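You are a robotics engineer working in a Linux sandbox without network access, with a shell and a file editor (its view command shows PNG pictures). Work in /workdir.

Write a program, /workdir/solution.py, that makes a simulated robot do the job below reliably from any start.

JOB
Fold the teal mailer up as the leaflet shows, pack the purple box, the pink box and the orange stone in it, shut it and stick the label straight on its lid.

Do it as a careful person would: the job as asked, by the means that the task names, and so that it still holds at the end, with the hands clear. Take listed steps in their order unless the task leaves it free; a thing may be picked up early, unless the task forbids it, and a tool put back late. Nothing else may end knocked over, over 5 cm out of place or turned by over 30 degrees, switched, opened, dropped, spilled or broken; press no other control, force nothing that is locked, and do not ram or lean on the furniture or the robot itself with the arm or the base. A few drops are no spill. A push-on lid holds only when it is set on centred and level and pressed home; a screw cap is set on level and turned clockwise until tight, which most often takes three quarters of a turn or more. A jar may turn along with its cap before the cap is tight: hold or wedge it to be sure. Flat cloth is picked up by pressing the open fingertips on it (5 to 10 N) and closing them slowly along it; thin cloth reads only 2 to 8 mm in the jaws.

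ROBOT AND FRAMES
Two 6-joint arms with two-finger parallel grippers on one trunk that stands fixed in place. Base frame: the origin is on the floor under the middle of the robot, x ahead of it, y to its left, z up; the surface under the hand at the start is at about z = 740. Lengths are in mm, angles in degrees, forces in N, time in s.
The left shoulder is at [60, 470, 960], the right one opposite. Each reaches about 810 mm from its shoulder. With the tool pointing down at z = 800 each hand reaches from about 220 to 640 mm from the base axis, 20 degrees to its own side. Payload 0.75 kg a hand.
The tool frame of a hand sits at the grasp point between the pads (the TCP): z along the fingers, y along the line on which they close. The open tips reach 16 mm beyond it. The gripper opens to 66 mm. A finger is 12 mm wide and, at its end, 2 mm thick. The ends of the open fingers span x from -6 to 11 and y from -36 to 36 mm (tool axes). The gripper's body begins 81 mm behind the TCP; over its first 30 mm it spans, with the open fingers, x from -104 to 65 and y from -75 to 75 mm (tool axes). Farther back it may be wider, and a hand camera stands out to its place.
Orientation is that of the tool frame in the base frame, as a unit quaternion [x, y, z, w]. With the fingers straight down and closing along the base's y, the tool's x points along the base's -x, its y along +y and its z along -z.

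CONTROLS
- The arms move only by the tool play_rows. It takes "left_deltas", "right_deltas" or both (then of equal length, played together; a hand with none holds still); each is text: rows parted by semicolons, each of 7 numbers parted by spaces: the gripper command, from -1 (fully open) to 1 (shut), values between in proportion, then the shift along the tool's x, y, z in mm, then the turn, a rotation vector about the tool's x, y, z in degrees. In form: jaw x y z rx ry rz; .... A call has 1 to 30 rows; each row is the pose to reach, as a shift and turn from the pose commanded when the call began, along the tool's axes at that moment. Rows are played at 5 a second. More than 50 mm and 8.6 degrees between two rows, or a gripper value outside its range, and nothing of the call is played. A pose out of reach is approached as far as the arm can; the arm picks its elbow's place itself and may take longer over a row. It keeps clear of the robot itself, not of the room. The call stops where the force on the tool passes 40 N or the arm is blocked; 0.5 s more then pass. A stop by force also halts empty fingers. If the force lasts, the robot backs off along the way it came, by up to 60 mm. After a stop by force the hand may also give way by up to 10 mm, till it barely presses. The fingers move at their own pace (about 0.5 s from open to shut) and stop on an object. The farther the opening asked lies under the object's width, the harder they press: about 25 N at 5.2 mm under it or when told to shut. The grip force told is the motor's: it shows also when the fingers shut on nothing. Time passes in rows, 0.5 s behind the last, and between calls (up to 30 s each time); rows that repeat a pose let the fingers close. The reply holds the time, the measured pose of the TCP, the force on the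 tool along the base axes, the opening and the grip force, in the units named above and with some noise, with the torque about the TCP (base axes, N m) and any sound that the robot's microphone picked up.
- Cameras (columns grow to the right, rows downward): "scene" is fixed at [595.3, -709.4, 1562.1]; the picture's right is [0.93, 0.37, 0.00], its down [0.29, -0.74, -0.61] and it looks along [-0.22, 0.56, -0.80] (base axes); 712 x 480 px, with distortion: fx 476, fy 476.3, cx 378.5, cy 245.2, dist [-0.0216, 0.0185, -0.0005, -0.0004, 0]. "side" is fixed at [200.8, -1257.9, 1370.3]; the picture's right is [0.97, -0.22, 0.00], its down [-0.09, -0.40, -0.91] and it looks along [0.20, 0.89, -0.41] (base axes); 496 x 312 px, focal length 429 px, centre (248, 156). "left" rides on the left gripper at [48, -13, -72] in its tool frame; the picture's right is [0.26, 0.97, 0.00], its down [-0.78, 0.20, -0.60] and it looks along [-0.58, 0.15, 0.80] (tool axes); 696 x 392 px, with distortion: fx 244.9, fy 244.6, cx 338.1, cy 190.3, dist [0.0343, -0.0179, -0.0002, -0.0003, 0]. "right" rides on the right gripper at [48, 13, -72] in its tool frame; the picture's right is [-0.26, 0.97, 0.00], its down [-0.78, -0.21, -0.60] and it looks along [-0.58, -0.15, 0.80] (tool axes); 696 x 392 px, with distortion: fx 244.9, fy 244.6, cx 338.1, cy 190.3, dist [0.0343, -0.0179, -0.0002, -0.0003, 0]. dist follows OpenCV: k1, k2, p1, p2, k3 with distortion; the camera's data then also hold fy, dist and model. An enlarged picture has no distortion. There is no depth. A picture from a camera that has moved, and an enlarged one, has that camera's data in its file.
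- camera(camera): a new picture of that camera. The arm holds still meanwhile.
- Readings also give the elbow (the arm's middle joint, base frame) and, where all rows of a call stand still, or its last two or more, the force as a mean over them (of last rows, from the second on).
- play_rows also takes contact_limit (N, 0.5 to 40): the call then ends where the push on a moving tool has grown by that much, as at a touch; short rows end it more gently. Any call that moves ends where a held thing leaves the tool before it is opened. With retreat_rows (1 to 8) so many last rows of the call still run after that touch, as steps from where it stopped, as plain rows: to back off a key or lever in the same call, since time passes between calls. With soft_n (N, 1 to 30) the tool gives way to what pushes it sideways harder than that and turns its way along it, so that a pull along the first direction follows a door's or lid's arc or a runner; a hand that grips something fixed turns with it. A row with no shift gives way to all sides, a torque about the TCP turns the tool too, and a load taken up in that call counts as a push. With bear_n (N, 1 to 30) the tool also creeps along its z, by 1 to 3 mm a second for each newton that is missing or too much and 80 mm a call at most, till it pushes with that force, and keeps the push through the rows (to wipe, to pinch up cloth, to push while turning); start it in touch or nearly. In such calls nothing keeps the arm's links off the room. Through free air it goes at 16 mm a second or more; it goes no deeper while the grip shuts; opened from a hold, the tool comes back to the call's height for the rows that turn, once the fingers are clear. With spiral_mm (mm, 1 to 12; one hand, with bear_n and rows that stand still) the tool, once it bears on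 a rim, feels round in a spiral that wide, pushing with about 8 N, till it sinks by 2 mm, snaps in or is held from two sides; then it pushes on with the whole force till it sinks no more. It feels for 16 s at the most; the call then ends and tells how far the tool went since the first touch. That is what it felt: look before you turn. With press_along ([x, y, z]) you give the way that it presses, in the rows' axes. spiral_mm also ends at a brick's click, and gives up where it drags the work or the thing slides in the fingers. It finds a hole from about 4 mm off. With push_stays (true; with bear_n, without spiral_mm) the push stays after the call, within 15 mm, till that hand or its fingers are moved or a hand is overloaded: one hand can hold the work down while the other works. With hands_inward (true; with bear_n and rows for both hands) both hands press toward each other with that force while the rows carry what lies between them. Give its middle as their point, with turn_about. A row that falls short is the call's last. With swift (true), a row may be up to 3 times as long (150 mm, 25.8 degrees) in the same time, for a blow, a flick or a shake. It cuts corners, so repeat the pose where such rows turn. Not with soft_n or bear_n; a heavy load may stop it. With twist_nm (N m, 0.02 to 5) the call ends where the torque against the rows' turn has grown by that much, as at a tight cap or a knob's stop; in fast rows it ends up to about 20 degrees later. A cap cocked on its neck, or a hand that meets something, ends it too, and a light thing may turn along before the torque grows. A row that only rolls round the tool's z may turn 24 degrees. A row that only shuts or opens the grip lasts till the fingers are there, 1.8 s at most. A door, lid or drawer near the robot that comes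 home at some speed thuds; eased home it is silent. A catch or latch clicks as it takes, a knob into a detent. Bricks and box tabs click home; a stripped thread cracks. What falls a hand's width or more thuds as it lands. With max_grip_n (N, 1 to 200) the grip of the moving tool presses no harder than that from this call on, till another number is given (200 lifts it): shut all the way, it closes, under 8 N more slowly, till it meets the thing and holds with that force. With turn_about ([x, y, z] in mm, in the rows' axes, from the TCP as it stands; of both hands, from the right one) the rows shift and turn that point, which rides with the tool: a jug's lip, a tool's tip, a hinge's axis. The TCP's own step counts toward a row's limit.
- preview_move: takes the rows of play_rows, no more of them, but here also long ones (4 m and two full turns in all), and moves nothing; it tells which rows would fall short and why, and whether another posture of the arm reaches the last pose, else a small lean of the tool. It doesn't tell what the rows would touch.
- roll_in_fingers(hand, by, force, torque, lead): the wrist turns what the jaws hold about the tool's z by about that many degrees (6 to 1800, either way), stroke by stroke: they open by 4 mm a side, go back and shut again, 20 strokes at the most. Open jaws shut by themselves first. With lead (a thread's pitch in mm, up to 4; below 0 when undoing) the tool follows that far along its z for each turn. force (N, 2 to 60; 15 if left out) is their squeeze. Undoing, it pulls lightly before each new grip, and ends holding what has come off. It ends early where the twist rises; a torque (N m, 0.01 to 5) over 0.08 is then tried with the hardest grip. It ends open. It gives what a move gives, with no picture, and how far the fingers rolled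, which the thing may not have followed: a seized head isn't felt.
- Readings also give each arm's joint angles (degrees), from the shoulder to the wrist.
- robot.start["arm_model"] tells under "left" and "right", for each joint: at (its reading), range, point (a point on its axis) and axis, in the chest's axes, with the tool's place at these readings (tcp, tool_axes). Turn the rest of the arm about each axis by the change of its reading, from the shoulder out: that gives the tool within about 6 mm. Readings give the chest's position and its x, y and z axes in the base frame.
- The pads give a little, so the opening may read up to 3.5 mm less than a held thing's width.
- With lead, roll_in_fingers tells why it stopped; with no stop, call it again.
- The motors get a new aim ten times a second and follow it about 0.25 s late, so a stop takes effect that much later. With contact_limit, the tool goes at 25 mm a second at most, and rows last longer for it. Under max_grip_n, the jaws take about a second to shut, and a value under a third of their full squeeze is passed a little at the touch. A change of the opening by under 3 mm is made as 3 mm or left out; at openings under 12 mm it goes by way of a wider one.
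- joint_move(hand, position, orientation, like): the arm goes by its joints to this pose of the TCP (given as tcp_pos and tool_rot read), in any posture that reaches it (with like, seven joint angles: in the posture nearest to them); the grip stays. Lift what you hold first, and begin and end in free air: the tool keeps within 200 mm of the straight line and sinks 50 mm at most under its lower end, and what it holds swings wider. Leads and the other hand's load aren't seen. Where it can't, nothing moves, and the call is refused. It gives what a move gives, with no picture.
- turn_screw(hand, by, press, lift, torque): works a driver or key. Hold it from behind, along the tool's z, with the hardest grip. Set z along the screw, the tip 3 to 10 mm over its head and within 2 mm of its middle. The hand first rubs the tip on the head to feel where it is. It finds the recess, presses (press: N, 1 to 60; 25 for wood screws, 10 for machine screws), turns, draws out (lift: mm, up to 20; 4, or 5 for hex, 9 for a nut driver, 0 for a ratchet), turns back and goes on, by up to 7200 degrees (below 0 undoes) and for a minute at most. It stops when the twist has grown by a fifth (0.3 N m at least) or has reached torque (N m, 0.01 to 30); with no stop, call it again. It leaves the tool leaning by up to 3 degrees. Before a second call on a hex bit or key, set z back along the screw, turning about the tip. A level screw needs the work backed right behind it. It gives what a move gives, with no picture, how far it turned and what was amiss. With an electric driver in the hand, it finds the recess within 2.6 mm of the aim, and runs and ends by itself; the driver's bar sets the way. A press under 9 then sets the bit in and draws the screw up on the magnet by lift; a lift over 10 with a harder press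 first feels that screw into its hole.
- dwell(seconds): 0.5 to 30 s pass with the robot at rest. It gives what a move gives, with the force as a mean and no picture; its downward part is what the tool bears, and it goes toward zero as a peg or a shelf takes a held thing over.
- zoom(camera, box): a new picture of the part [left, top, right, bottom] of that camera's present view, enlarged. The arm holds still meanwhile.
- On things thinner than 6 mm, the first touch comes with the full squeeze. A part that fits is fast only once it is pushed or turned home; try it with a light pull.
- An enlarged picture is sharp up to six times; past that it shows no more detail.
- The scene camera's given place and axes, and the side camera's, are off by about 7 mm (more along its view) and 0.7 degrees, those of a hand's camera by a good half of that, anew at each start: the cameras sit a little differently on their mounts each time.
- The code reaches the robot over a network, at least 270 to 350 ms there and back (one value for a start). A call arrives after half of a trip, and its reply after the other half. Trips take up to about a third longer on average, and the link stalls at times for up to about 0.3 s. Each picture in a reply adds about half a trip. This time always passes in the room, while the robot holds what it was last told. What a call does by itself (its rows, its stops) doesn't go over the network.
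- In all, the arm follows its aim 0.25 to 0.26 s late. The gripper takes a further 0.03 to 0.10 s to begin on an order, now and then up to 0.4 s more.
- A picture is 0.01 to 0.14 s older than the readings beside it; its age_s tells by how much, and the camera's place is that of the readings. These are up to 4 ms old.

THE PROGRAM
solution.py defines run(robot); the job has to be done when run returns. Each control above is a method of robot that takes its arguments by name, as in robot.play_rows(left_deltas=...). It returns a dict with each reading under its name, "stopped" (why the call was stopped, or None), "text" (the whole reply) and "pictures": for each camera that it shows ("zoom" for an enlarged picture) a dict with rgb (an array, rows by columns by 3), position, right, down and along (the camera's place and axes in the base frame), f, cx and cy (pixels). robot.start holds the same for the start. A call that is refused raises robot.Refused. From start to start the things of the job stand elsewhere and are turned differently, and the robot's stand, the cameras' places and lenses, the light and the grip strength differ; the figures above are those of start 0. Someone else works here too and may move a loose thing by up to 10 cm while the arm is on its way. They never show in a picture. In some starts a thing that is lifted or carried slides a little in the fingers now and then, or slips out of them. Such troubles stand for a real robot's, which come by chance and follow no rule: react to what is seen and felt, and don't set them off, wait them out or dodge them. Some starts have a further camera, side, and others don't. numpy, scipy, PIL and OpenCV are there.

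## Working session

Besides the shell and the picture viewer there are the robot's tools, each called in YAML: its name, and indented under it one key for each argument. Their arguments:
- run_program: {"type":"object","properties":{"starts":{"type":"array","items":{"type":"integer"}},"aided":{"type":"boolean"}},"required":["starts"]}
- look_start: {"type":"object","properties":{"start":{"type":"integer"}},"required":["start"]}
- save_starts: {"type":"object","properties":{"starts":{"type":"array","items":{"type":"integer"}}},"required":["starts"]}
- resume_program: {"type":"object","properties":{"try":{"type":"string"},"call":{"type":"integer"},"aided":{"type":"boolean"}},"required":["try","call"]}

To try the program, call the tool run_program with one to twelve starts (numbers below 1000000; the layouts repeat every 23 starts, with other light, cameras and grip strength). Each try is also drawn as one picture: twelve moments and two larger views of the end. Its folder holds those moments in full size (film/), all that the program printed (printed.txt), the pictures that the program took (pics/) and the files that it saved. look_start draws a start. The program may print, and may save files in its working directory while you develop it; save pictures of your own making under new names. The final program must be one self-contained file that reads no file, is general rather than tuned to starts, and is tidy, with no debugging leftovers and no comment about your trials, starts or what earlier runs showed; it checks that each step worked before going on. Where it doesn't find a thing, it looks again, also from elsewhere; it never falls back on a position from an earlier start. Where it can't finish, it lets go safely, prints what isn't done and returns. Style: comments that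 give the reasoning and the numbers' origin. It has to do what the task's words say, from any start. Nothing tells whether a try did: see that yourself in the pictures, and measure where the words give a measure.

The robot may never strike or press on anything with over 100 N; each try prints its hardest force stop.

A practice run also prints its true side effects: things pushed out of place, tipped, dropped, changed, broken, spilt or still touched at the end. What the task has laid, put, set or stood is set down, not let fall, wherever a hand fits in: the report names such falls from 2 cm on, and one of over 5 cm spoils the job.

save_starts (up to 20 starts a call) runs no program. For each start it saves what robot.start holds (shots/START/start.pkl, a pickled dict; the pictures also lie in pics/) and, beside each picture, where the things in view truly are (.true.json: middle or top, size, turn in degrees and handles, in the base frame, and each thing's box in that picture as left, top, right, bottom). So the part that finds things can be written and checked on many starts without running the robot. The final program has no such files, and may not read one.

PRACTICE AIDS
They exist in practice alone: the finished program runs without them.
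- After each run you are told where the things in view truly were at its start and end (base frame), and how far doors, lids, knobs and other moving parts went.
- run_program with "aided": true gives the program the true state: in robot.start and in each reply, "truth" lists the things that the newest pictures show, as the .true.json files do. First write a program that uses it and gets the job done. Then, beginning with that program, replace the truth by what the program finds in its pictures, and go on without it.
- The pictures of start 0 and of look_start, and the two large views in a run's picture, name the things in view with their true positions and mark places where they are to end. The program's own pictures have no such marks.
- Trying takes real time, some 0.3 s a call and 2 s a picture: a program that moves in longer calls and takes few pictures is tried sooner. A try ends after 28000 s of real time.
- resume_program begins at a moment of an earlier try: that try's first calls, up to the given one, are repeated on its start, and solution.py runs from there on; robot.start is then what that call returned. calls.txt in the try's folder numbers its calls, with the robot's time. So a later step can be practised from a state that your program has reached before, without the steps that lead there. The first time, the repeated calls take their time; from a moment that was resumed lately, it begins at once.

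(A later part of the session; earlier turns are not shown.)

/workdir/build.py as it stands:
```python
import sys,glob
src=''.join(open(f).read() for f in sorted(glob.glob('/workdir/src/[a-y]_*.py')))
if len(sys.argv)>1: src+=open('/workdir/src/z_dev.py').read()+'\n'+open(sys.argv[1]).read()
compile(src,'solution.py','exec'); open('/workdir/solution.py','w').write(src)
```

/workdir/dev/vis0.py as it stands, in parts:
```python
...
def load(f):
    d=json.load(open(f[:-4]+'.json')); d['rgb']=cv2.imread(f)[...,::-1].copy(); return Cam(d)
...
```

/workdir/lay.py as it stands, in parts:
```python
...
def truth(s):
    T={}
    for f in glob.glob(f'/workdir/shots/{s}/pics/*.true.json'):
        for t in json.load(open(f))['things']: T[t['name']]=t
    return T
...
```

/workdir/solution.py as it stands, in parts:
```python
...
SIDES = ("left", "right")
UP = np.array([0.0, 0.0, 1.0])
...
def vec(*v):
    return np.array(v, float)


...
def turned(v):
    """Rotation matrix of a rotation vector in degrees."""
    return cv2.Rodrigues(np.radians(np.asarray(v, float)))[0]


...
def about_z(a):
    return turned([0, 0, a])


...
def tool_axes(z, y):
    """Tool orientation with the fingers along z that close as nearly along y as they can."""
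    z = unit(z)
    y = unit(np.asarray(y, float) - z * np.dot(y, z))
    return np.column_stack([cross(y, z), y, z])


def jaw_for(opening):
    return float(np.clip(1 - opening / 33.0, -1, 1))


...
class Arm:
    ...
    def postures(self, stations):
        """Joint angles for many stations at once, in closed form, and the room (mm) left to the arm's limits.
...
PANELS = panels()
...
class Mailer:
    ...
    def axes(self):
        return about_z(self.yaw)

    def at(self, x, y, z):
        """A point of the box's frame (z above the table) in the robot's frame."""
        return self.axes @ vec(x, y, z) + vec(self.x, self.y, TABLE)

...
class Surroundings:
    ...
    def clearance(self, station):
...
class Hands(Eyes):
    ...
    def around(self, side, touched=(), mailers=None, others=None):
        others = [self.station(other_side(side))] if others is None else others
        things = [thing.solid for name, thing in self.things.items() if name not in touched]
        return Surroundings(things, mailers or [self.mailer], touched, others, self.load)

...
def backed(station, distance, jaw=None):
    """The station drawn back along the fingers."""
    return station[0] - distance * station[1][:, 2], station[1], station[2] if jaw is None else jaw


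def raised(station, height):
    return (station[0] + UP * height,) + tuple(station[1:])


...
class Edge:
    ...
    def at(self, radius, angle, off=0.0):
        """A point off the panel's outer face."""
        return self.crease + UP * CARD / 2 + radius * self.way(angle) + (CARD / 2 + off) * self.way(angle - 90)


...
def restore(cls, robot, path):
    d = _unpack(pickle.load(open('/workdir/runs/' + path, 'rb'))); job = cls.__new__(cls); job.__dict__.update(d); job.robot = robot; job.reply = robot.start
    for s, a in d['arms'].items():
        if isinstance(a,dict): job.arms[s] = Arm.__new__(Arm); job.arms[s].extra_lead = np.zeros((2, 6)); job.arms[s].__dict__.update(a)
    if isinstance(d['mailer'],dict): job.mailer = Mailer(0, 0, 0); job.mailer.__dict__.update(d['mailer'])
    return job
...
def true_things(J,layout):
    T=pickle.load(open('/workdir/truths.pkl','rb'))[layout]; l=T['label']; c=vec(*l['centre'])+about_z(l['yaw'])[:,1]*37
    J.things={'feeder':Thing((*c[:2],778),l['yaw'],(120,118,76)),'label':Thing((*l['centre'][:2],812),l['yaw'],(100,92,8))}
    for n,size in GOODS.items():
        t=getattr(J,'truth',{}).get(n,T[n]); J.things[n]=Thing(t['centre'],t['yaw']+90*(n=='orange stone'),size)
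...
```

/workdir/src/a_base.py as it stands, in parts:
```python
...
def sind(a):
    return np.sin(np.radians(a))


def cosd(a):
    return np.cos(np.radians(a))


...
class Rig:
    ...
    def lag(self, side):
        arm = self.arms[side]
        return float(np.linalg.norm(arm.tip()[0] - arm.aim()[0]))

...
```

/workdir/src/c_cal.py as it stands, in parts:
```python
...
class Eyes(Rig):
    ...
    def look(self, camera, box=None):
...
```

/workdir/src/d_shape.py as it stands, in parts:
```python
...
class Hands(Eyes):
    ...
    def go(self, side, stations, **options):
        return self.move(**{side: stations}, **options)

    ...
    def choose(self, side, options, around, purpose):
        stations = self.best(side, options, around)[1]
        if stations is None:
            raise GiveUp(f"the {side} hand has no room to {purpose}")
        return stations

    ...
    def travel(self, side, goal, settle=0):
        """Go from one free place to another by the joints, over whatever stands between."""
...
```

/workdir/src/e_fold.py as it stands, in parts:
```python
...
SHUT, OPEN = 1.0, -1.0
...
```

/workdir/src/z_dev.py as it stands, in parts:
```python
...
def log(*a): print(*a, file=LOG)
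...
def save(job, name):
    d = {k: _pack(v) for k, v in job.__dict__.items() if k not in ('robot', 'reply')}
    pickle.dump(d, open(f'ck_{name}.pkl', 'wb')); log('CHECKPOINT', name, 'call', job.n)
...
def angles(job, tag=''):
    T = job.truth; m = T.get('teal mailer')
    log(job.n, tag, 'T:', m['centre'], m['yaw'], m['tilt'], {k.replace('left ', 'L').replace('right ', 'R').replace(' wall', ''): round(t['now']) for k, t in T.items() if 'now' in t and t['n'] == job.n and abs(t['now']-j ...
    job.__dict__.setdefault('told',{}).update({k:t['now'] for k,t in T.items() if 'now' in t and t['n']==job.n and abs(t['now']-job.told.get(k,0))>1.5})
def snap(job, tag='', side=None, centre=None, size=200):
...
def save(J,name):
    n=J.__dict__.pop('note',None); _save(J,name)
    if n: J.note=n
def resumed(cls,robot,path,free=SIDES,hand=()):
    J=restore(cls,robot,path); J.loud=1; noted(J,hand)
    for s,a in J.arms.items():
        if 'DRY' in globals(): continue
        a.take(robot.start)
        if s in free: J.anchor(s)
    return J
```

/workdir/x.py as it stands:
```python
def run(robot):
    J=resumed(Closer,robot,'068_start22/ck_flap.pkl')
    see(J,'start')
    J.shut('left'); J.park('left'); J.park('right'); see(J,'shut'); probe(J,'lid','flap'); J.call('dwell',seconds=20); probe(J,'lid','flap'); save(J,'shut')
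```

View /workdir/m.png

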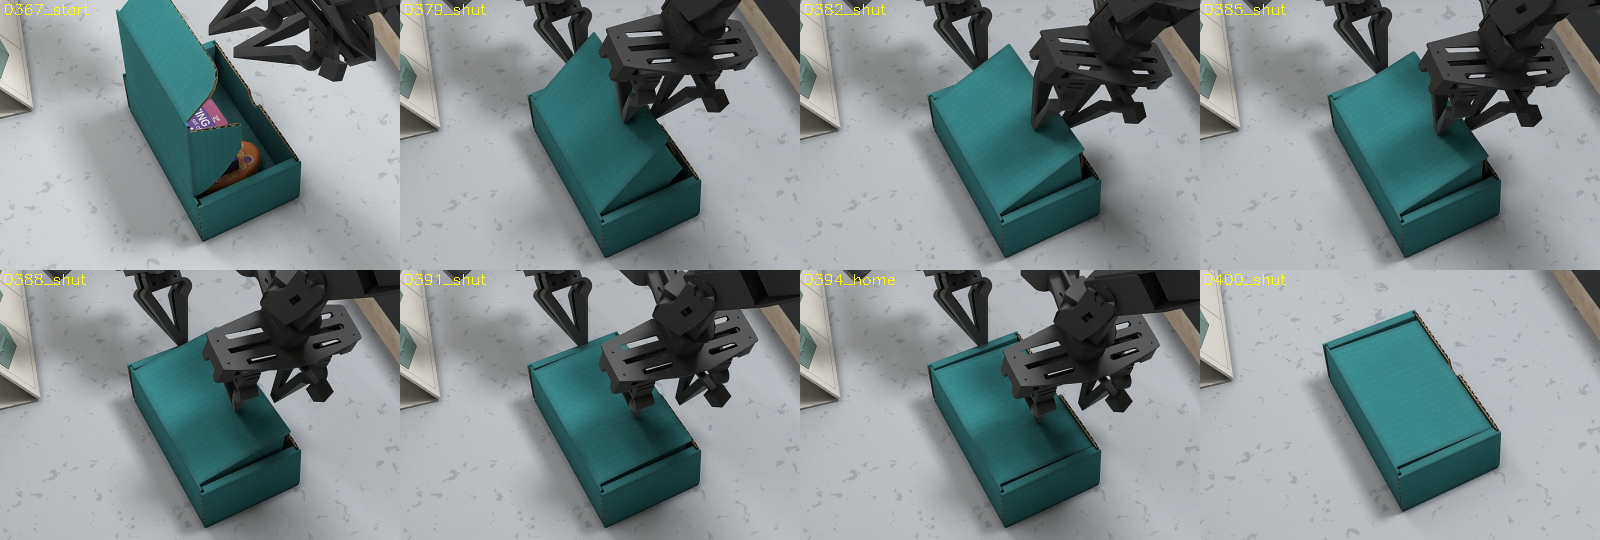

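```bash
cd /workdir && cat dry.py; cat lay.py; sed -n 1,110p src/b_see.py
```

```text
"""dry run of solution.py on an ideal robot (no physics): catches crashes and reach problems"""
import runpy,pickle,sys,os,numpy as np,shutil
from scipy.spatial.transform import Rotation
shutil.rmtree('/tmp/dry',ignore_errors=True); os.makedirs('/tmp/dry'); os.chdir('/tmp/dry')
G=runpy.run_path('/workdir/solution.py'); G=G['run'].__globals__
START=pickle.load(open('/workdir/shots/%s/start.pkl'%(sys.argv[1] if len(sys.argv)>1 else 22),'rb'))
class Fake:
    Refused=RuntimeError; start=START; dry=True
jobs=[]
def call(self,name,**k):
    self.n=getattr(self,'n',0)+1; r=dict(START,stopped=None,text=''); r.pop('truth',None)
    if name in('camera','zoom'): r['pictures']=dict(r['pictures'],zoom=r['pictures'][k['camera']])
    for t in ('left_deltas','right_deltas'):
        if t in k:
            rows=np.array([[float(v) for v in x.split()] for x in k[t].split(';')]); assert len(rows)<=30
            self.rows=getattr(self,'rows',0)+len(rows)
    self.reply=r; return r
G['Rig'].call=call
send=G['Rig'].send
def send2(self,rows,options):
    ok=send(self,rows,options)
    for s in rows:
        a=self.arms[s]; a.q=a.q_aim.copy(); a.way=np.zeros(6); a.tcp,a.tcp_axes=a.chain(a.q)[:2]; a.opening=max(33*(1-a.jaw),2.4)
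    return ok
G['Rig'].send=send2
G['angles']=lambda *a,**k:None
G['DRY']=True
try: G['run'](Fake()); print('dry run ok')
finally:
    if '-v' in sys.argv: print(open('log.txt').read())
import json,glob
def truth(s):
    T={}
    for f in glob.glob(f'/workdir/shots/{s}/pics/*.true.json'):
        for t in json.load(open(f))['things']: T[t['name']]=t
    return T
if __name__=='__main__':
  for s in range(23):
    T=truth(s); 
    print(s,*[f"{n[:4]}({T[n]['centre'][0]:.0f},{T[n]['centre'][1]:.0f},{T[n]['yaw']:.0f})" if n in T else n[:4]+'?' for n in ('teal mailer','purple box','pink box','orange stone','label')], 'side' if glob.glob(f'shots/{s}/pics/*side.png') else '')


# ---------------------------------------------------------------- pictures

class View:
    """A picture with its camera. p and R (right, down, along) are the best known true pose."""

    def __init__(self, picture):
        self.rgb = np.asarray(picture["rgb"])[..., :3]
        self.p = np.array(picture["position"], float)
        self.R = nearest_rotation(np.column_stack([picture["right"], picture["down"], picture["along"]]).astype(float))
        self.f = vec(picture["f"], picture.get("fy", picture["f"]))
        self.centre = vec(picture["cx"], picture["cy"]) - 0.5
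        self.dist = np.array(picture.get("dist", np.zeros(5)), float)
        smooth = cv2.GaussianBlur(self.rgb.astype(np.float32), (0, 0), 0.6)
        red, green, blue = smooth[..., 0], smooth[..., 1], smooth[..., 2]
        # The card has half as much red as green and blue, under any of the lights; greys give 0.
        self.teal = (0.7 * green + 0.3 * blue - red) / (green + red + 30)
        self.bright = smooth.max(2)
        self.red = red

    def project(self, points, p=None, R=None):
        local = (points - (self.p if p is None else p)) @ (self.R if R is None else R)
        depth = np.maximum(local[..., 2], 1e-3)
        x, y = local[..., 0] / depth, local[..., 1] / depth
        k1, k2, p1, p2, k3 = self.dist
        r = np.minimum(x * x + y * y, 3.2)       # beyond the picture's corners the polynomial folds back
        gain = 1 + r * (k1 + r * (k2 + r * k3))
        return np.stack([x * gain + 2 * p1 * x * y + p2 * (r + 2 * x * x),
                         y * gain + p1 * (r + 2 * y * y) + 2 * p2 * x * y], -1) * self.f + self.centre

    def rays(self, pixels):
        K = np.array([[self.f[0], 0, self.centre[0]], [0, self.f[1], self.centre[1]], [0, 0, 1]])
        flat = cv2.undistortPoints(np.asarray(pixels, float).reshape(-1, 1, 2), K, self.dist)[:, 0]
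        return np.c_[flat, np.ones(len(flat))] @ self.R.T

    def on_plane(self, pixels, z):
        rays = self.rays(pixels)
        return self.p + rays * ((z - self.p[2]) / np.minimum(rays[:, 2:], -1e-3))


def sample(image, pixels):
    """Bilinear lookup; NaN outside the picture."""
    pixels = np.clip(pixels, -1e4, 1e4).astype(np.float32)
    shape = pixels.shape[:-1]
    if pixels.size == 0:
        return np.zeros(shape + image.shape[2:], np.float32)
    grid = pixels if pixels.ndim == 3 else pixels.reshape(-1, 1, 2)
    found = cv2.remap(image.astype(np.float32, copy=False), grid, None, cv2.INTER_LINEAR, borderValue=(np.nan,) * 4)
    return found.reshape(shape + image.shape[2:])


# ---------------------------------------------------------------- the mailer

# The blank in its own frame: origin in the middle of the floor panel, X to the right along the
# box, Y towards the lid. Measured on rectified pictures of the flat card, which is 3 mm thick.
CARD = 3.0
HALF_X, HALF_Y, WALL = 93.3, 52.6, 58.0


def mirrored(half):
    return half + [(-x, y) for x, y in half[::-1] if x]


def panels():
    """name: (parent, a point on its crease, the way from the crease into the panel, outline)."""
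    made = {
        "floor": (None, (0, 0), (0, 1), mirrored([(HALF_X, -HALF_Y), (HALF_X, HALF_Y)])),
        "front": ("floor", (0, -HALF_Y), (0, -1), mirrored([(0, -100), (7, -103), (10, -110), (91, -110), (91, -HALF_Y)])),
        "back": ("floor", (0, HALF_Y), (0, 1), mirrored([(91, HALF_Y), (91, 111.5)])),
        "lid": ("back", (0, 110.7), (0, 1), mirrored([(83, 111.5), (83, 213)])),
        "flap": ("lid", (0, 211.7), (0, 1), mirrored([(78, 213), (78, 240), (76, 250), (71, 257.5), (63, 262.5), (54, 264)])),
    }
    ear = [(91, 55), (135, 55), (139.5, 59), (139.5, 93), (114, 108), (91, 108.5)]
    for s, tag in ((-1, "L"), (1, "R")):
        for name, parent, crease, outline in (
                ("front ear", "front", 90.0, [(x, -y) for x, y in ear]),
                ("back ear", "back", 90.0, ear),
                ("wing", "lid", 82.0, [(83, 113), (100, 118.5), (110, 126.5), (120, 139), (132, 157), (132, 189), (83, 205)]),
                ("outer", "floor", HALF_X, [(HALF_X, -54), (152.5, -54), (152.5, 54), (HALF_X, 54)]),
                ("top", "outer " + tag, 151.3, [(152.5, -50), (158.2, -49.7), (158.2, 49.7), (152.5, 50)]),
                ("inner", "top " + tag, 158.2, [(158.2, -49.7), (215.2, -46.7), (215.2, 46.7), (158.2, 49.7)])):
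            made[f"{name} {tag}"] = (parent, (s * crease, 0), (s, 0), [(s * x, y) for x, y in outline])
    return {name: (parent, vec(*at, 0), vec(*way, 0), np.array(outline, float))
            for name, (parent, at, way, outline) in made.items()}


PANELS = panels()


def rim_samples():
    """Points every 4 mm round each panel: panel name, point, outward normal, and whether the edge is cut."""
    found = {}
    for name, (_, _, _, outline) in PANELS.items():
        turn = np.sign(cv2.contourArea(outline.astype(np.float32), True))
        points, normals = [], []
        for a, b in zip(outline, np.roll(outline, -1, 0)):
            length = np.linalg.norm(b - a)
            if length >= 7:
                along = (b - a) / length
                for t in np.linspace(2.5, length - 2.5, max(1, int(length / 4))):
                    points.append(np.r_[a + along * t, 0])
                    normals.append(vec(along[1], -along[0], 0) * turn)
        found[name] = np.array(points), np.array(normals)
    return found


RIMS = rim_samples()
```

```bash
cd /workdir && cat > src/h_label.py <<'E'


# ---------------------------------------------------------------- the label

LABEL = vec(100, 92)
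BITE = 14          # how much of the label's free edge the fingers take; 24 mm stand out of the feeder


def label_grip(bend, skew, roll):
    """Tool axes in the label's frame: the pads' plane dips towards its far edge by bend, the fingers lie in it at skew."""
    return turned(vec(-bend, 0, 0)) @ about_z(-skew) @ tool_axes(vec(0, 1, 0), UP) @ about_z(roll)
E
cat > t30.py <<'E'
import runpy,pickle,numpy as np,os
os.system('python3 build.py x.py'); os.chdir('/tmp')
G=runpy.run_path('/workdir/solution.py'); globals().update(G['run'].__globals__)
class R_: start=pickle.load(open('/workdir/shots/22/start.pkl','rb'))
J=restore(Closer,R_,'070_start22/ck_shut.pkl')
T=pickle.load(open('/workdir/truths.pkl','rb'))
def table(make,around):
    for side in SIDES:
        out=[]
        for b in (20,30,45,60):
            row=''
            for sk in (-75,-60,-45,-30,-15,0,15,30,45,60,75):
                best=-99
                for roll in (0,180):
                    st=make(b,sk,roll); q,room=J.arms[side].postures(st)
                    if room.min()>3: best=max(best,min(around.clearance(s) for s in st))
                row+='#' if best>10 else '+' if best>3 else 'x' if best>-99 else '.'
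            out.append(row)
        print(side[0],*out,end=' | ')
    print()
for L in range(23):
    J.truth={}; true_things(J,L); l=J.things['label']; J.mailer.x,J.mailer.y,J.mailer.yaw=385,20,-90
    def make(b,sk,roll):
        R=l.axes@label_grip(b,sk,roll); tip=l.middle*(1,1,0)+l.axes@vec(-np.sign(sk)*min(abs(sk),30),-46+BITE,815); s=(tip,R,jaw_for(36)); return [backed(s,40),s,raised(s,40)]
    print(L,l.middle[:2],l.yaw,end='\t'); table(make,J.around('left',['label','feeder','pink box','purple box','orange stone'],others=[]))
for x,y,yaw in ((385,20,-90),(385,130,-90),(430,20,-90),(430,20,-70),(470,20,-90)):
    J.mailer.x,J.mailer.y,J.mailer.yaw=x,y,yaw; m=J.mailer
    def make(b,sk,roll):
        R=m.axes@label_grip(b,sk,roll); s=(m.at(22-np.sign(sk)*min(abs(sk),30),-46+BITE,66),R,jaw_for(12)); return [backed(s,25),s,raised(s,50)]
    print('box',x,y,yaw,end='\t'); table(make,J.around('left',list(J.things)+list(PANELS),others=[]))
E
python3 t30.py
```

```text
0 [ 453. -355.] -90.0	l ........... ........... ........... ........... | r x+##.####+x +###.#####x ##########x x###.#####x | 
1 [ 472. -249.] -108.0	l ........... ........... ........... ........... | r x+.####x... +#.####+x.. ########+.. ###.#####.. | 
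2 [ 442. -296.] -88.0	l ........... ........... ........... ........... | r x+#..####+x +##..#####x ####.####xx x###.####xx | 
3 [ 529. -357.] -110.0	l ........... ........... ........... ........... | r x+#.#####.. +##.#####.. #########.. x###.####.. | 
4 [ 331. -420.] -68.0	l ........... ........... ........... ........... | r x+#x....xxx +##x....xxx ####....xxx #####...xxx | 
5 [ 438. -372.] -74.0	l ........... ........... ........... ........... | r x+##...#++x +####..###+ #####.##### x####.####x | 
6 [ 427. -298.] -99.0	l ........... ........... ........... ........... | r x+..#####+. +#..######. ###.######. ####.####x. | 
7 [ 408. -267.] -109.0	l ........... ........... ........... ........... | r x...+###x.. +...####+.. #...#####.. ##..####x.. | 
8 [ 421. -211.] -90.0	l ........x.x .......#x.x .......#.xx .......#.xx | r x+#.###+x.. +##.####xx. ########xx. ####.###xx. | 
9 [ 422. -352.] -85.0	l ........... ........... ........... ........... | r x+#...###+x +##...####+ ####.###### x#########x | 
10 [ 447. -293.] -100.0	l ........... ........... ........... ........... | r x+#.#####x. +##.#####+. #########x. ####.####x. | 
11 [ 542. -172.] -80.0	l ........... ........... ........... .........x. | r x+#####xx.. +######+x.. x###.###x.. x########.. | 
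12 [ 474. -346.] -102.0	l ........... ........... ........... ........... | r x+#.#####+. +##.######. ##########. ####.#####. | 
13 [ 494. -239.] -88.0	l ........... ........... ........... ........... | r x+######+.. +#######+x. ####.###xx. x###.####.. | 
14 [ 346. -230.] -98.0	l .......xx.x .......xx.x .......#.+x .......#.+x | r x...xxxxxx. x...xxxxxx. #...++###+. #...####xx. | 
15 [ 490. -303.] -64.0	l ........... ........... ........... ........... | r x+#######+x +#########+ x####.####x x####.####x | 
16 [ 515. -282.] -84.0	l ........... ........... ........... ........... | r x+##.####+. +###.#####. ####.###+x. x#########. | 
17 [ 493. -103.] -88.0	l ......xxxxx ......xxxxx ......+x.xx ......++.xx | r x+###+xx... +####+xx... ###.##+x... x##.##++... | 
18 [ 430. -477.] -97.0	l ........... ........... ........... ........... | r x+##..###+x +###..####+ ####..##### x####.####x | 
19 [ 477. -117.] -101.0	l ......xx.xx ......xxxxx ......+.xxx ......#xxxx | r x+###xx.... +#.##xx.... ##.###+.... ###.###.... | 
20 [ 443. -279.] -85.0	l ........... ........... ........... ........... | r x+##.####+x +########+x ####.####xx x###.####xx | 
21 [ 455. -327.] -90.0	l ........... ........... ........... ........... | r x+#..####+x +###.#####x ####.#####x x###.####xx | 
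22 [ 342. -363.] -90.0	l ........... ........... ........... ........... | r xx....xxxxx ++....xxx++ #+....++++# ###..#####x | 
box 385 20 -90	l ....x+xxx.x ....+#+##+x ....####.#+ ....###.#+# | r xxxxx+x.... x+##+#+.... +#.####.... ###.###.... | 
box 385 130 -90	l ...xx+xx.xx ...#+#+#.+x ...#######+ ...####.### | r x.xxx...... x.##+...... +####...... x+.##...... | 
box 430 20 -90	l .....###+xx ....####.+x ....####.#+ ....###.#+x | r xx+####.... x+.####.... +#.####.... x+#.###.... | 
box 430 20 -70	l ......#xxx. .....####+. .....#####+ .....####.# | r xx+.###x... x+#.####... x#######... x+#####.... | 
box 470 20 -90	l .....###.xx .....###.+x .....#####+ .....##.#+x | r xx.###..... x+.###..... +#####..... x+#.##..... | 
```

```bash
cd /workdir && sed -n 110,275p src/b_see.py; cat src/c_cal.py
```

```text
class Mailer:
    """Where the mailer lies and how far each crease is folded."""

    def __init__(self, x, y, yaw, angles=None):
        self.x, self.y, self.yaw = x, y, yaw
        self.angles = dict(angles or {name: 0.0 for name in PANELS if name != "floor"})

    def copy(self, **changes):
        made = Mailer(self.x, self.y, self.yaw, self.angles)
        made.__dict__.update(changes)
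        return made

    def folded(self, angles):
        return Mailer(self.x, self.y, self.yaw, {**self.angles, **angles})

    @property
    def axes(self):
        return about_z(self.yaw)

    def at(self, x, y, z):
        """A point of the box's frame (z above the table) in the robot's frame."""
        return self.axes @ vec(x, y, z) + vec(self.x, self.y, TABLE)

    def local(self, point):
        return (np.asarray(point, float) - vec(self.x, self.y, TABLE)) @ self.axes

    def frames(self):
        """For each panel the rotation and shift that take the flat blank's mid-plane to its place."""
        frames = {"floor": (self.axes, vec(self.x, self.y, TABLE + CARD / 2))}
        for name, (parent, crease, way, _) in PANELS.items():
            if parent:
                R, t = frames[parent]
                fold = turned(cross(way, UP) * self.angles[name])
                frames[name] = (R @ fold, t + R @ (crease - fold @ crease))
        return frames

    def on(self, name, x, y, z=0.0):
        """Where the blank's point (x, y) on this panel is, z off its mid-plane towards the inner face."""
        R, t = self.frames()[name]
        return R @ vec(x, y, z) + t


def inside(outline, points):
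    """Which of the 2D points lie in the polygon."""
    a, b = outline, np.roll(outline, -1, 0)
    x, y = points[:, :1], points[:, 1:2]
    straddles = (a[:, 1] > y) != (b[:, 1] > y)
    with np.errstate(divide="ignore", invalid="ignore"):
        beyond = x < a[:, 0] + (y - a[:, 1]) * (b[:, 0] - a[:, 0]) / (b[:, 1] - a[:, 1])
    return (straddles & beyond).sum(1) % 2 == 1


def card_along(frames, eye, points):
    """How far along the ray from the eye through each point (1 = the point) the first panel lies."""
    first = np.full(len(points), np.inf)
    for name, (R, t) in frames.items():
        origin, rays = (eye - t) @ R, (points - eye) @ R
        outline = PANELS[name][3]
        for face in (-CARD / 2, CARD / 2):
            with np.errstate(divide="ignore", invalid="ignore"):
                reach = (face - origin[2]) / rays[:, 2]
            hits = origin[:2] + rays[:, :2] * reach[:, None]
            near = np.flatnonzero((reach > 0) & (reach < first) & (hits > outline.min(0)).all(1) & (hits < outline.max(0)).all(1))
            near = near[inside(outline, hits[near])]
            first[near] = reach[near]
    return first


def outline_points(mailer, view, p, R):
    """The points of the card's faces that lie on its outline in this view.

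    Returns their panel's name, their place on the blank, their pixels and the outline's normal there."""
    frames = mailer.frames()
    names, spots, points, normals, tangents = [], [], [], [], []
    for name, (Q, t) in frames.items():
        rim, out = RIMS[name]
        rim = rim + UP * CARD / 2 * np.sign((p - t) @ Q[:, 2])
        names += [name] * len(rim)
        spots.append(rim)
        points.append(rim @ Q.T + t)
        normals.append(out @ Q.T)
        tangents.append(np.cross(out, UP) @ Q.T)
    names, spots, points, normals, tangents = np.array(names), *map(np.vstack, (spots, points, normals, tangents))
    pixels = view.project(points, p, R)
    height, width = view.teal.shape
    keep = ((points - p) @ R[:, 2] > 25) & (pixels > 4).all(1) & (pixels < (width - 5, height - 5)).all(1)
    names, spots, points, normals, tangents, pixels = (a[keep] for a in (names, spots, points, normals, tangents, pixels))
    sight = points - p
    sight /= np.linalg.norm(sight, axis=1)[:, None]
    side = np.cross(tangents, sight)
    side /= np.linalg.norm(side, axis=1)[:, None] + 1e-9
    facing = (side * normals).sum(1)
    side *= np.sign(facing)[:, None]
    keep = (np.abs(facing) > 0.15) & np.isinf(card_along(frames, p, points + 4 * side))
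    along = view.project(points + 0.5 * tangents, p, R) - pixels
    across = np.c_[along[:, 1], -along[:, 0]] / (np.linalg.norm(along, axis=1)[:, None] + 1e-9)
    across *= np.sign((across * (view.project(points + 0.5 * side, p, R) - pixels)).sum(1))[:, None]
    return names[keep], spots[keep], pixels[keep], across[keep]


def teal_edges(view, pixels, across, reach):
    """Along each normal the nearest strong step from teal to something that is not the (black) robot."""
    steps = np.arange(-reach - 4, reach + 4.1, 0.5)
    line = pixels[:, None] + across[:, None] * steps[None, :, None]
    teal, red = sample(view.teal, line), sample(view.red, line)
    drop = np.nan_to_num(teal[:, 6:-10] - teal[:, 10:-6])
    clean = (teal[:, 2:-14] > 0.13) & (teal[:, 14:-2] < 0.08) & (red[:, 16:] > 62)
    rank = np.where(clean, drop * (1 - 0.4 * np.abs(steps[8:-8]) / reach), 0)
    best, rows = rank.argmax(1), np.arange(len(pixels))
    window = np.clip(best[:, None] + np.arange(-3, 4), 0, drop.shape[1] - 1)
    weight = np.maximum(drop[rows[:, None], window], 0) ** 2 + 1e-9
    offset = (weight * steps[8:-8][window]).sum(1) / weight.sum(1)
    return pixels + across * offset[:, None], rank[rows, best] > 0.05


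def fit_mailer(mailer, views, loose, camera_sigma, reaches=(24, 14, 8, 5, 3, 3)):
    """Fit the mailer's outline to the views.

    loose maps "x", "y", "yaw" and crease names to how far each may be off (one sigma); each camera may be
    off by camera_sigma (mm, degrees). Returns the fitted mailer, the cameras' poses, and details of the fit."""
    keys = list(loose)
    sigma = np.r_[[loose[k] for k in keys], np.tile(np.repeat(camera_sigma, 3), len(views))]
    x = np.zeros(len(sigma))

    def state(x):
        made = mailer.copy()
        for key, change in zip(keys, x):
            if key in made.angles:
                made.angles[key] += change
            else:
                setattr(made, key, getattr(made, key) + change)
        shifts = x[len(keys):].reshape(-1, 6)
        return made, [(v.p + d[:3], turned(d[3:]) @ v.R) for v, d in zip(views, shifts)]

    def misses(x, matches):
        made, poses = state(x)
        frames = made.frames()
        out = []
        for view, pose, (groups, spots, target, across) in zip(views, poses, matches):
            points = np.empty_like(spots)
            for name, rows in groups.items():
                points[rows] = spots[rows] @ frames[name][0].T + frames[name][1]
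            out.append(((view.project(points, *pose) - target) * across).sum(1))
        return np.concatenate(out)

    for reach in reaches:
        made, poses = state(x)
        matches, expected = [], 0
        for view, pose in zip(views, poses):
            names, spots, pixels, across = outline_points(made, view, *pose)
            target, seen = teal_edges(view, pixels, across, reach)
            expected += int((sample(view.red, pixels + 3 * across) > 62).sum() + (sample(view.teal, pixels + 3 * across) > 0.13).sum())
            groups = {name: np.flatnonzero(names[seen] == name) for name in set(names[seen])}
            matches.append((groups, spots[seen], target[seen], across[seen]))
        scale = max(0.7, reach / 5)
        for _ in range(2):
            miss = misses(x, matches)
            J = np.column_stack([(misses(x + d, matches) - miss) / 0.02 for d in 0.02 * np.eye(len(x))])
            # Neighbouring points err alike, so a point counts as much as a pixel error of twice the scale.
            weight = 1 / (1 + (miss / scale) ** 2) / (2 * scale) ** 2
            information = (J.T * weight) @ J
            x = x - np.linalg.solve(information + np.diag(sigma ** -2.0), (J.T * weight) @ miss + x / sigma ** 2)
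    good = int((np.abs(misses(x, matches)) < 1.5).sum())
    spread = np.sqrt(np.diag(np.linalg.inv(information + np.diag(sigma ** -2.0))))
    return (*state(x), dict(good=good, share=good / max(expected, 1), information=information, spread=dict(zip(keys, spread))))


# ---------------------------------------------------------------- finding the blank, calibrating the arms

def plan_view(view, image, z, cell, x_range=(100, 900), y_range=(-800, 700)):
    """An image laid out on a level plane: rows run along x, columns along y."""
    x, y = np.meshgrid(np.arange(*x_range, cell), np.arange(*y_range, cell), indexing="ij")
    points = np.stack([x, y, np.full(x.shape, z)], -1).astype(float)
    ahead = (points - view.p) @ view.R[:, 2] > 0.45 * np.linalg.norm(points - view.p, axis=-1)
    return sample(image, np.where(ahead[..., None], view.project(points), -99)), points


def find_blank(views):
    """Search every place and turn for the flat blank. Returns it and the share of it that was matched."""
    cell, half = 5, 60
    evidence = 0
    for view in views:
        teal, points = plan_view(view, view.teal, TABLE + CARD, cell)
        red = plan_view(view, view.red, TABLE + CARD, cell)[0]
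        evidence = evidence + np.where(teal > 0.13, 1.0, np.where(red > 75, -1.0, 0.0))
    evidence = np.clip(evidence, -1, 1).astype(np.float32)
    best = (-np.inf, None)
    for yaw in range(0, 360, 4):
        shape = np.zeros((2 * half + 1,) * 2, np.uint8)
        for _, _, _, outline in PANELS.values():
            cv2.fillPoly(shape, [np.round((outline @ about_z(yaw)[:2, :2].T)[:, ::-1] / cell + half).astype(np.int32)], 1)
        template = 2.0 * shape - cv2.dilate(shape, np.ones((9, 9), np.uint8))
        score = cv2.filter2D(evidence, -1, template.astype(np.float32), borderType=cv2.BORDER_CONSTANT)
        at = np.unravel_index(score.argmax(), score.shape)
        if score[at] / shape.sum() > best[0]:
            best = (score[at] / shape.sum(), Mailer(*points[at][:2], wrap(yaw)))
    return best[1], best[0]


def finger_wire(opening):
    """Points on the outline of the last 25 mm of both fingers, as the hand camera sees them, and points just past them."""
    edges = (((12.4, 12.8, -9), (7.2, 2.2, 16), 7), ((7.2, 0, 16), (-2.5, 0, 16), 3), ((-2.5, 0, 16), (-11.1, 2.3, -9), 7))
    points, beyond = [], []
    for s in (-1, 1):
        for a, b, count in edges:
            a, b = (vec(v[0], s * (v[1] + opening / 2), v[2]) for v in (a, b))
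            for f in np.linspace(0.15, 0.85, count) if count > 3 else (0.35, 0.55, 0.75):
                points.append(a + (b - a) * f)
                beyond.append(points[-1] + 0.3 * s * unit(b - a))
    return np.array(points), np.array(beyond)


def camera_seat(arm, views):
    """How far the hand camera sits from its nominal place, from the open fingers' outline in its pictures."""
    view = views[0]
    image = np.mean([v.bright for v in views], 0)       # the fingers stay, the background averages out
    points, beyond = finger_wire(66)

    def pixels(shift):
        return view.project(points - shift, arm.lens, arm.lens_axes)

    along = view.project(beyond, arm.lens, arm.lens_axes) - pixels(0)
    out = np.c_[-along[:, 1], along[:, 0]] / np.linalg.norm(along, axis=1)[:, None]
    grid = np.stack(np.meshgrid(*[np.arange(-13.0, 14)] * 3), -1).reshape(-1, 1, 3)
    tone = np.log(image + 15)
    contrast = np.clip(sample(tone, pixels(grid) + 2 * out) - sample(tone, pixels(grid) - 2 * out), -0.5, 0.7)
    shift = grid[np.argmax(contrast.mean(1) - 2e-4 * (grid[:, 0] ** 2).sum(1)), 0]
    steps = np.arange(-4, 4.1, 0.25)
    for _ in range(3):
        line = sample(image, pixels(shift)[:, None] + out[:, None] * steps[None, :, None])
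        rise = np.maximum(line[:, 8:] - line[:, :-8], 0) ** 4 + 1e-6
        target = pixels(shift) + out * ((rise * steps[4:-4]).sum(1) / rise.sum(1))[:, None]
        shift = least_squares(lambda d: np.r_[((pixels(d) - target) * out).sum(1), 0.05 * d], shift, loss="soft_l1", f_scale=0.4).x
    return shift


class Sighting:
    """A hand camera's pose relative to the mailer, with the arm's readings at that moment."""

    def __init__(self, arm, mailer, pose, information):
        self.side, self.q, self.way, self.load = arm.side, arm.q.copy(), arm.way.copy(), arm.load_signs(arm.q)
        self.p, self.R = mailer.local(pose[0]), mailer.axes.T @ pose[1]
        into = np.kron(np.eye(2), mailer.axes)
        # What the error model leaves unexplained is about 0.7 mm and 0.15 degrees.
        covariance = np.linalg.inv(into.T @ information @ into + 1e-4 * np.eye(6)) + np.diag([0.5] * 3 + [0.02] * 3)
        self.whiten = np.linalg.cholesky(np.linalg.inv(covariance)).T


def calibrate(arms, mailer, sightings, seats):
    """Fit both arms' errors and the mailer's place to the sightings. Returns the mailer and each sighting's misfit."""
    sigma = {side: ERROR_SIGMA.copy() for side in SIDES}
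    prior = {side: np.zeros(30) for side in SIDES}
    for side, seat in seats.items():
        prior[side][SEAT][:3], sigma[side][SEAT][:3] = seat, 0.4

    def misses(side, error, place):
        placed = Mailer(*place)
        out = [(error - prior[side]) / sigma[side]]
        for s in sightings:
            if s.side == side:
                p, R = arms[side].camera_pose(s.q, error, s.way, s.load)
                out.append(s.whiten @ np.r_[placed.local(p) - s.p, np.degrees(cv2.Rodrigues(placed.axes.T @ R @ s.R.T)[0].ravel())])
        return np.concatenate(out)

    x = np.r_[arms["left"].error, arms["right"].error, mailer.x, mailer.y, mailer.yaw]
    for _ in range(4):
        normal, gradient, misfit = np.eye(63) * 1e-4, np.zeros(63), []
        for k, side in enumerate(SIDES):
            columns = np.r_[30 * k:30 * k + 30, 60:63]
            own = x[columns]
            miss = misses(side, own[:30], own[30:])
            J = np.column_stack([(misses(side, (own + d)[:30], (own + d)[30:]) - miss) / 0.01 for d in 0.01 * np.eye(33)])
            size = np.sqrt((miss[30:].reshape(-1, 6) ** 2).mean(1))
            weight = np.r_[np.ones(30), np.repeat(1 / np.maximum(size / 1.5, 1), 6)]
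            normal[np.ix_(columns, columns)] += (J.T * weight) @ J
            gradient[columns] += (J.T * weight) @ miss
            misfit += list(size)
        x = x - np.linalg.solve(normal, gradient)
    arms["left"].error, arms["right"].error = x[:30], x[30:60]
    return mailer.copy(x=x[60], y=x[61], yaw=x[62]), np.array(misfit)


class Eyes(Rig):
    """The robot with its cameras."""

    def __init__(self, robot):
        super().__init__(robot)
        self.fixed = {}          # the fixed cameras' corrected poses
        self.mailer = None

    def look(self, camera, box=None):
        if box is None:
            view = View(self.call("camera", camera=camera)["pictures"][camera])
        else:
            view = View(self.call("zoom", camera=camera, box=[int(v) for v in box])["pictures"]["zoom"])
        if camera in SIDES:
            view.p, view.R = self.arms[camera].camera_pose(self.arms[camera].q)
        elif camera in self.fixed:
            view.p, view.R = self.fixed[camera]
        return view

    def rest(self, side):
        """The hand's station beside the work, high and out of the cameras' way."""
        return vec(300, 400 * self.arms[side].sign, 1000), tool_axes(-UP, vec(0, 1, 0)), -1

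    def sight(self, side, sightings):
        """Take a hand picture of the flat blank and note where it was taken from."""
        arm, view = self.arms[side], self.look(side)
        wide = sum(s.side == side for s in sightings) < 3
        tries = [self.mailer] + ([find_blank([view])[0]] if wide else [])
        fits = [(fit_mailer(m, [view], {}, (12, 4), (40, 28, 20, 14, 8, 5, 3, 3) if wide else (20, 14, 8, 5, 3, 3)), m) for m in tries]
        (_, poses, fit), placed = max(fits, key=lambda f: f[0][2]["good"])
        if fit["good"] >= 60 and fit["share"] > 0.6:
            sightings.append(Sighting(arm, placed, poses[0], fit["information"]))
        return view, fit
```

```bash
cd /workdir && cat > x.py <<'E'
def lab(J,tag,c,size=130,side=None):
    snap(J,tag,side,centre=c,size=size)
    t=J.truth.get('label'); 
    if t: log('    label',{k:v for k,v in t.items() if k not in('name','box')})
def run(robot):
    J=resumed(Closer,robot,'070_start22/ck_shut.pkl')
    J.look('scene'); 
    if 'DRY' not in globals(): log({k:(t.get('now'),t['centre']) for k,t in J.truth.items() if t['n']==J.n})
    J.mailer.angles.update(lid=90,flap=90)
    l=J.things['label']; side='right'; arm=J.arms[side]
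    c=vec(*l.middle[:2],815); lab(J,'start',c)
    def ways():
        for b,sk,roll in itertools.product((45,52,60),(-60,-45,-30),(0,180)):
            R=l.axes@label_grip(b,sk,roll); tip=c+l.axes@vec(20,-46+BITE,1); s=(tip,R,jaw_for(40))
            d=l.axes@vec(0,cosd(b),-sind(b))
            yield (b-45)/3+abs(sk)/10,[(tip-d*45,R,s[2]),s]
    above,grip=J.choose(side,ways(),J.around(side,['label','feeder']),'take the label')
    J.travel(side,above,settle=1); lab(J,'above',c,side=side)
    J.go(side,[grip],step=8,settle=1); lab(J,'at',c); lab(J,'at',c,side=side)
    J.go(side,[grip[:2]+(SHUT,)]*5,max_grip_n=200); log('opening',arm.opening); lab(J,'pinch',c); lab(J,'pinch',c,side=side)
    save(J,'pinched')
    for y,z in ((-15,4),(-40,8),(-80,20),(-80,60)):
        try: J.go(side,[(grip[0]+l.axes@vec(0,y*.5,z*1.5),grip[1])],step=6,free=False)
        except GiveUp as e: log(e)
        log(y,'opening',arm.opening,arm.force,J.lag(side)); lab(J,'pull',c); lab(J,'pull',c,side=side)
    save(J,'peeled')
E
python3 build.py x.py && python3 dry.py 22 -v| tail -15
```

```text
CHECKPOINT pinched call 415
-15 opening 2.4 [1.7 0.8 1.1] 0.0
    label {'centre': [342.0, -363.0, 815.0], 'size': [100.0, 92.0, 0.0], 'yaw': -90.0, 'tilt': 0, 'foot_top_z': [814.0, 816.0], 'n': 405}
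    label {'centre': [342.0, -363.0, 815.0], 'size': [100.0, 92.0, 0.0], 'yaw': -90.0, 'tilt': 0, 'foot_top_z': [814.0, 816.0], 'n': 405}
-40 opening 2.4 [1.7 0.8 1.1] 0.0
    label {'centre': [342.0, -363.0, 815.0], 'size': [100.0, 92.0, 0.0], 'yaw': -90.0, 'tilt': 0, 'foot_top_z': [814.0, 816.0], 'n': 405}
    label {'centre': [342.0, -363.0, 815.0], 'size': [100.0, 92.0, 0.0], 'yaw': -90.0, 'tilt': 0, 'foot_top_z': [814.0, 816.0], 'n': 405}
-80 opening 2.4 [1.7 0.8 1.1] 0.0
    label {'centre': [342.0, -363.0, 815.0], 'size': [100.0, 92.0, 0.0], 'yaw': -90.0, 'tilt': 0, 'foot_top_z': [814.0, 816.0], 'n': 405}
    label {'centre': [342.0, -363.0, 815.0], 'size': [100.0, 92.0, 0.0], 'yaw': -90.0, 'tilt': 0, 'foot_top_z': [814.0, 816.0], 'n': 405}
-80 opening 2.4 [1.7 0.8 1.1] 0.0
    label {'centre': [342.0, -363.0, 815.0], 'size': [100.0, 92.0, 0.0], 'yaw': -90.0, 'tilt': 0, 'foot_top_z': [814.0, 816.0], 'n': 405}
    label {'centre': [342.0, -363.0, 815.0], 'size': [100.0, 92.0, 0.0], 'yaw': -90.0, 'tilt': 0, 'foot_top_z': [814.0, 816.0], 'n': 405}
CHECKPOINT peeled call 427
```

resume_program:
  try: "070_start22"
  call: 405
  aided: true

```text
start 22: the program crashed; ended at 975 s after 3 calls; force stops 0; side effects: none; picture: runs/071_start22/film.png
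truly, at the start (base frame, mm): teal mailer middle [352.0, -22.0, 741.0], turned -92.0 degrees; purple box middle [481.0, 242.0, 748.0], turned -166.0 degrees; teal mailer inside top [356.0, -22.0, 743.0], turned -92.0 degrees; pink box middle [259.0, -388.0, 748.0], turned -93.0 degrees; orange stone middle [404.0, -512.0, 749.0], turned -100.0 degrees; label middle [342.0, -363.0, 815.0], turned -90.0 degrees; label feeder middle [379.0, -364.0, 777.0], turned -90.0 degrees; teal mailer right inner wall middle [347.0, -209.0, 741.0], turned to 0.0 degrees (shut 90.0, open 0.0); teal mailer front wall middle [271.0, -20.0, 741.0], turned to -0.0 degrees (shut 90.0, open 0.0); teal mailer right wall top middle [348.0, -177.0, 741.0], turned to 0.0 degrees (shut 90.0, open 0.0); teal mailer left front ear middle [275.0, 93.0, 741.0], turned to -0.0 degrees (shut 90.0, open 0.0); teal mailer left outer wall middle [355.0, 100.0, 741.0], turned to -0.0 degrees (shut 90.0, open 0.0); teal mailer right outer wall middle [349.0, -145.0, 741.0], turned to -0.0 degrees (shut 90.0, open 0.0); teal mailer left wall top middle [356.0, 133.0, 741.0], turned to 0.0 degrees (shut 90.0, open 0.0); teal mailer right front ear middle [269.0, -133.0, 741.0], turned to -0.0 degrees (shut 90.0, open 0.0); teal mailer back wall middle [434.0, -24.0, 741.0], turned to -0.0 degrees (shut 90.0, open 0.0)
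truly, at the end (base frame, mm): teal mailer middle [426.0, 2.0, 741.0], turned -83.0 degrees; purple box middle [431.0, -9.0, 768.0], turned 97.0 degrees; teal mailer inside top [430.0, 2.0, 743.0], turned -83.0 degrees; pink box middle [440.0, -28.0, 751.0], turned 8.0 degrees; orange stone middle [422.0, 34.0, 752.0], turned 101.0 degrees; label middle [342.0, -363.0, 815.0], turned -90.0 degrees; label feeder middle [379.0, -364.0, 777.0], turned -90.0 degrees; teal mailer left wall top middle [415.0, 92.0, 799.0], turned to 93.0 degrees (shut 90.0, open 0.0); teal mailer right wall top middle [436.0, -88.0, 799.0], turned to 94.2 degrees (shut 90.0, open 0.0); teal mailer left outer wall middle [415.0, 95.0, 771.0], turned to 89.5 degrees (shut 90.0, open 0.0); teal mailer right front ear middle [407.0, -91.0, 769.0], turned to 89.4 degrees (shut 90.0, open 0.0); teal mailer left inner wall middle [416.0, 88.0, 771.0], turned to 86.3 degrees (shut 90.0, open 0.0); teal mailer left lid wing middle [417.0, 83.0, 776.0], turned to 90.6 degrees (shut 90.0, open 0.0); mailer leaflet middle [668.0, -341.0, 873.0], turned -94.0 degrees; teal mailer right outer wall middle [437.0, -91.0, 771.0], turned to 89.5 degrees (shut 90.0, open 0.0); teal mailer right inner wall middle [436.0, -84.0, 771.0], turned to 85.1 degrees (shut 90.0, open 0.0)
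truly, parts that move: teal mailer right inner wall turns from 90 (shut) to 0 (open) degrees: 0 at the start, 0 to 85.1 on the way, 85.1 at the end; teal mailer front wall turns from 90 (shut) to 0 (open) degrees: -0 at the start, -0 to 89.5 on the way, 89.3 at the end; teal mailer right wall top turns from 90 (shut) to 0 (open) degrees: 0 at the start, 0 to 94.2 on the way, 94.2 at the end; teal mailer left front ear turns from 90 (shut) to 0 (open) degrees: -0 at the start, -0 to 89.4 on the way, 89.4 at the end; teal mailer left outer wall turns from 90 (shut) to 0 (open) degrees: -0 at the start, -0 to 89.5 on the way, 89.5 at the end; teal mailer right outer wall turns from 90 (shut) to 0 (open) degrees: -0 at the start, -0 to 89.9 on the way, 89.5 at the end; teal mailer left wall top turns from 90 (shut) to 0 (open) degrees: 0 at the start, 0 to 93 on the way, 93 at the end; teal mailer right front ear turns from 90 (shut) to 0 (open) degrees: -0 at the start, -0 to 89.5 on the way, 89.4 at the end
Traceback (most recent call last):
  File "solution.py", line 1832, in run
    if 'DRY' not in globals(): log({k:(t.get('now'),t['centre']) for k,t in J.truth.items() if t['n']==J.n})
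                                                    ~^^^^^^^^^^
KeyError: 'centre'
```

```bash
cd /workdir && sed -i "s/log({k:(t.get('now'),t\['centre'\]) for/log({k:t.get('now') for/" x.py && python3 build.py x.py && python3 dry.py 22 -v| grep -v label\ {
```

```text
dry run ok
   plan take the label r room 31 at [ 368. -162.   76.] z [-0.83, 0.35, -0.43] x [-0.5, -0.4, 0.7] gap 18 n 2
opening 2.4
CHECKPOINT pinched call 415
-15 opening 2.4 [1.7 0.8 1.1] 0.0
-40 opening 2.4 [1.7 0.8 1.1] 0.0
-80 opening 2.4 [1.7 0.8 1.1] 0.0
-80 opening 2.4 [1.7 0.8 1.1] 0.0
CHECKPOINT peeled call 427
```

resume_program:
  try: "070_start22"
  call: 405
  aided: true

```text
start 22: the program ran to its end; ended at 1008 s after 28 calls; force stops 0; side effects: none; picture: runs/072_start22/film.png
truly, at the start (base frame, mm): teal mailer middle [352.0, -22.0, 741.0], turned -92.0 degrees; purple box middle [481.0, 242.0, 748.0], turned -166.0 degrees; teal mailer inside top [356.0, -22.0, 743.0], turned -92.0 degrees; pink box middle [259.0, -388.0, 748.0], turned -93.0 degrees; orange stone middle [404.0, -512.0, 749.0], turned -100.0 degrees; label middle [342.0, -363.0, 815.0], turned -90.0 degrees; label feeder middle [379.0, -364.0, 777.0], turned -90.0 degrees; teal mailer right inner wall middle [347.0, -209.0, 741.0], turned to 0.0 degrees (shut 90.0, open 0.0); teal mailer front wall middle [271.0, -20.0, 741.0], turned to -0.0 degrees (shut 90.0, open 0.0); teal mailer right wall top middle [348.0, -177.0, 741.0], turned to 0.0 degrees (shut 90.0, open 0.0); teal mailer left front ear middle [275.0, 93.0, 741.0], turned to -0.0 degrees (shut 90.0, open 0.0); teal mailer left outer wall middle [355.0, 100.0, 741.0], turned to -0.0 degrees (shut 90.0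, open 0.0); teal mailer right outer wall middle [349.0, -145.0, 741.0], turned to -0.0 degrees (shut 90.0, open 0.0); teal mailer left wall top middle [356.0, 133.0, 741.0], turned to 0.0 degrees (shut 90.0, open 0.0); teal mailer right front ear middle [269.0, -133.0, 741.0], turned to -0.0 degrees (shut 90.0, open 0.0); teal mailer back wall middle [434.0, -24.0, 741.0], turned to -0.0 degrees (shut 90.0, open 0.0)
truly, at the end (base frame, mm): label middle [304.0, -368.0, 815.0], turned -89.0 degrees; label feeder middle [341.0, -368.0, 777.0], turned -89.0 degrees; teal mailer right wall top middle [436.0, -88.0, 799.0], turned to 94.2 degrees (shut 90.0, open 0.0); teal mailer right outer wall middle [437.0, -91.0, 771.0], turned to 89.5 degrees (shut 90.0, open 0.0); teal mailer right inner wall middle [436.0, -84.0, 771.0], turned to 85.1 degrees (shut 90.0, open 0.0); teal mailer left wall top middle [415.0, 92.0, 799.0], turned to 93.0 degrees (shut 90.0, open 0.0); teal mailer left outer wall middle [415.0, 95.0, 771.0], turned to 89.5 degrees (shut 90.0, open 0.0); mailer leaflet middle [668.0, -341.0, 873.0], turned -94.0 degrees; teal mailer left inner wall middle [416.0, 88.0, 771.0], turned to 86.3 degrees (shut 90.0, open 0.0); teal mailer left lid wing middle [417.0, 83.0, 776.0], turned to 90.6 degrees (shut 90.0, open 0.0); teal mailer front wall middle [373.0, -4.0, 770.0], turned to 89.3 degrees (shut 90.0, open 0.0); teal mailer tuck flap middle [376.0, -4.0, 769.0], turned to 88.1 degrees (shut 90.0, open 0.0); teal mailer lid middle [426.0, 2.0, 797.0], turned to 91.5 degrees (shut 90.0, open 0.0)
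truly, parts that move: teal mailer right inner wall turns from 90 (shut) to 0 (open) degrees: 0 at the start, 0 to 85.1 on the way, 85.1 at the end; teal mailer front wall turns from 90 (shut) to 0 (open) degrees: -0 at the start, -0 to 89.3 on the way, 89.3 at the end; teal mailer right wall top turns from 90 (shut) to 0 (open) degrees: 0 at the start, 0 to 94.2 on the way, 94.2 at the end; teal mailer left front ear turns from 90 (shut) to 0 (open) degrees: -0 at the start, -0 to -0 on the way, -0 at the end; teal mailer left outer wall turns from 90 (shut) to 0 (open) degrees: -0 at the start, -0 to 89.5 on the way, 89.5 at the end; teal mailer right outer wall turns from 90 (shut) to 0 (open) degrees: -0 at the start, -0 to 89.5 on the way, 89.5 at the end; teal mailer left wall top turns from 90 (shut) to 0 (open) degrees: 0 at the start, 0 to 93 on the way, 93 at the end; teal mailer right front ear turns from 90 (shut) to 0 (open) degrees: -0 at the start, -0 to -0 on the way, -0 at the end
```

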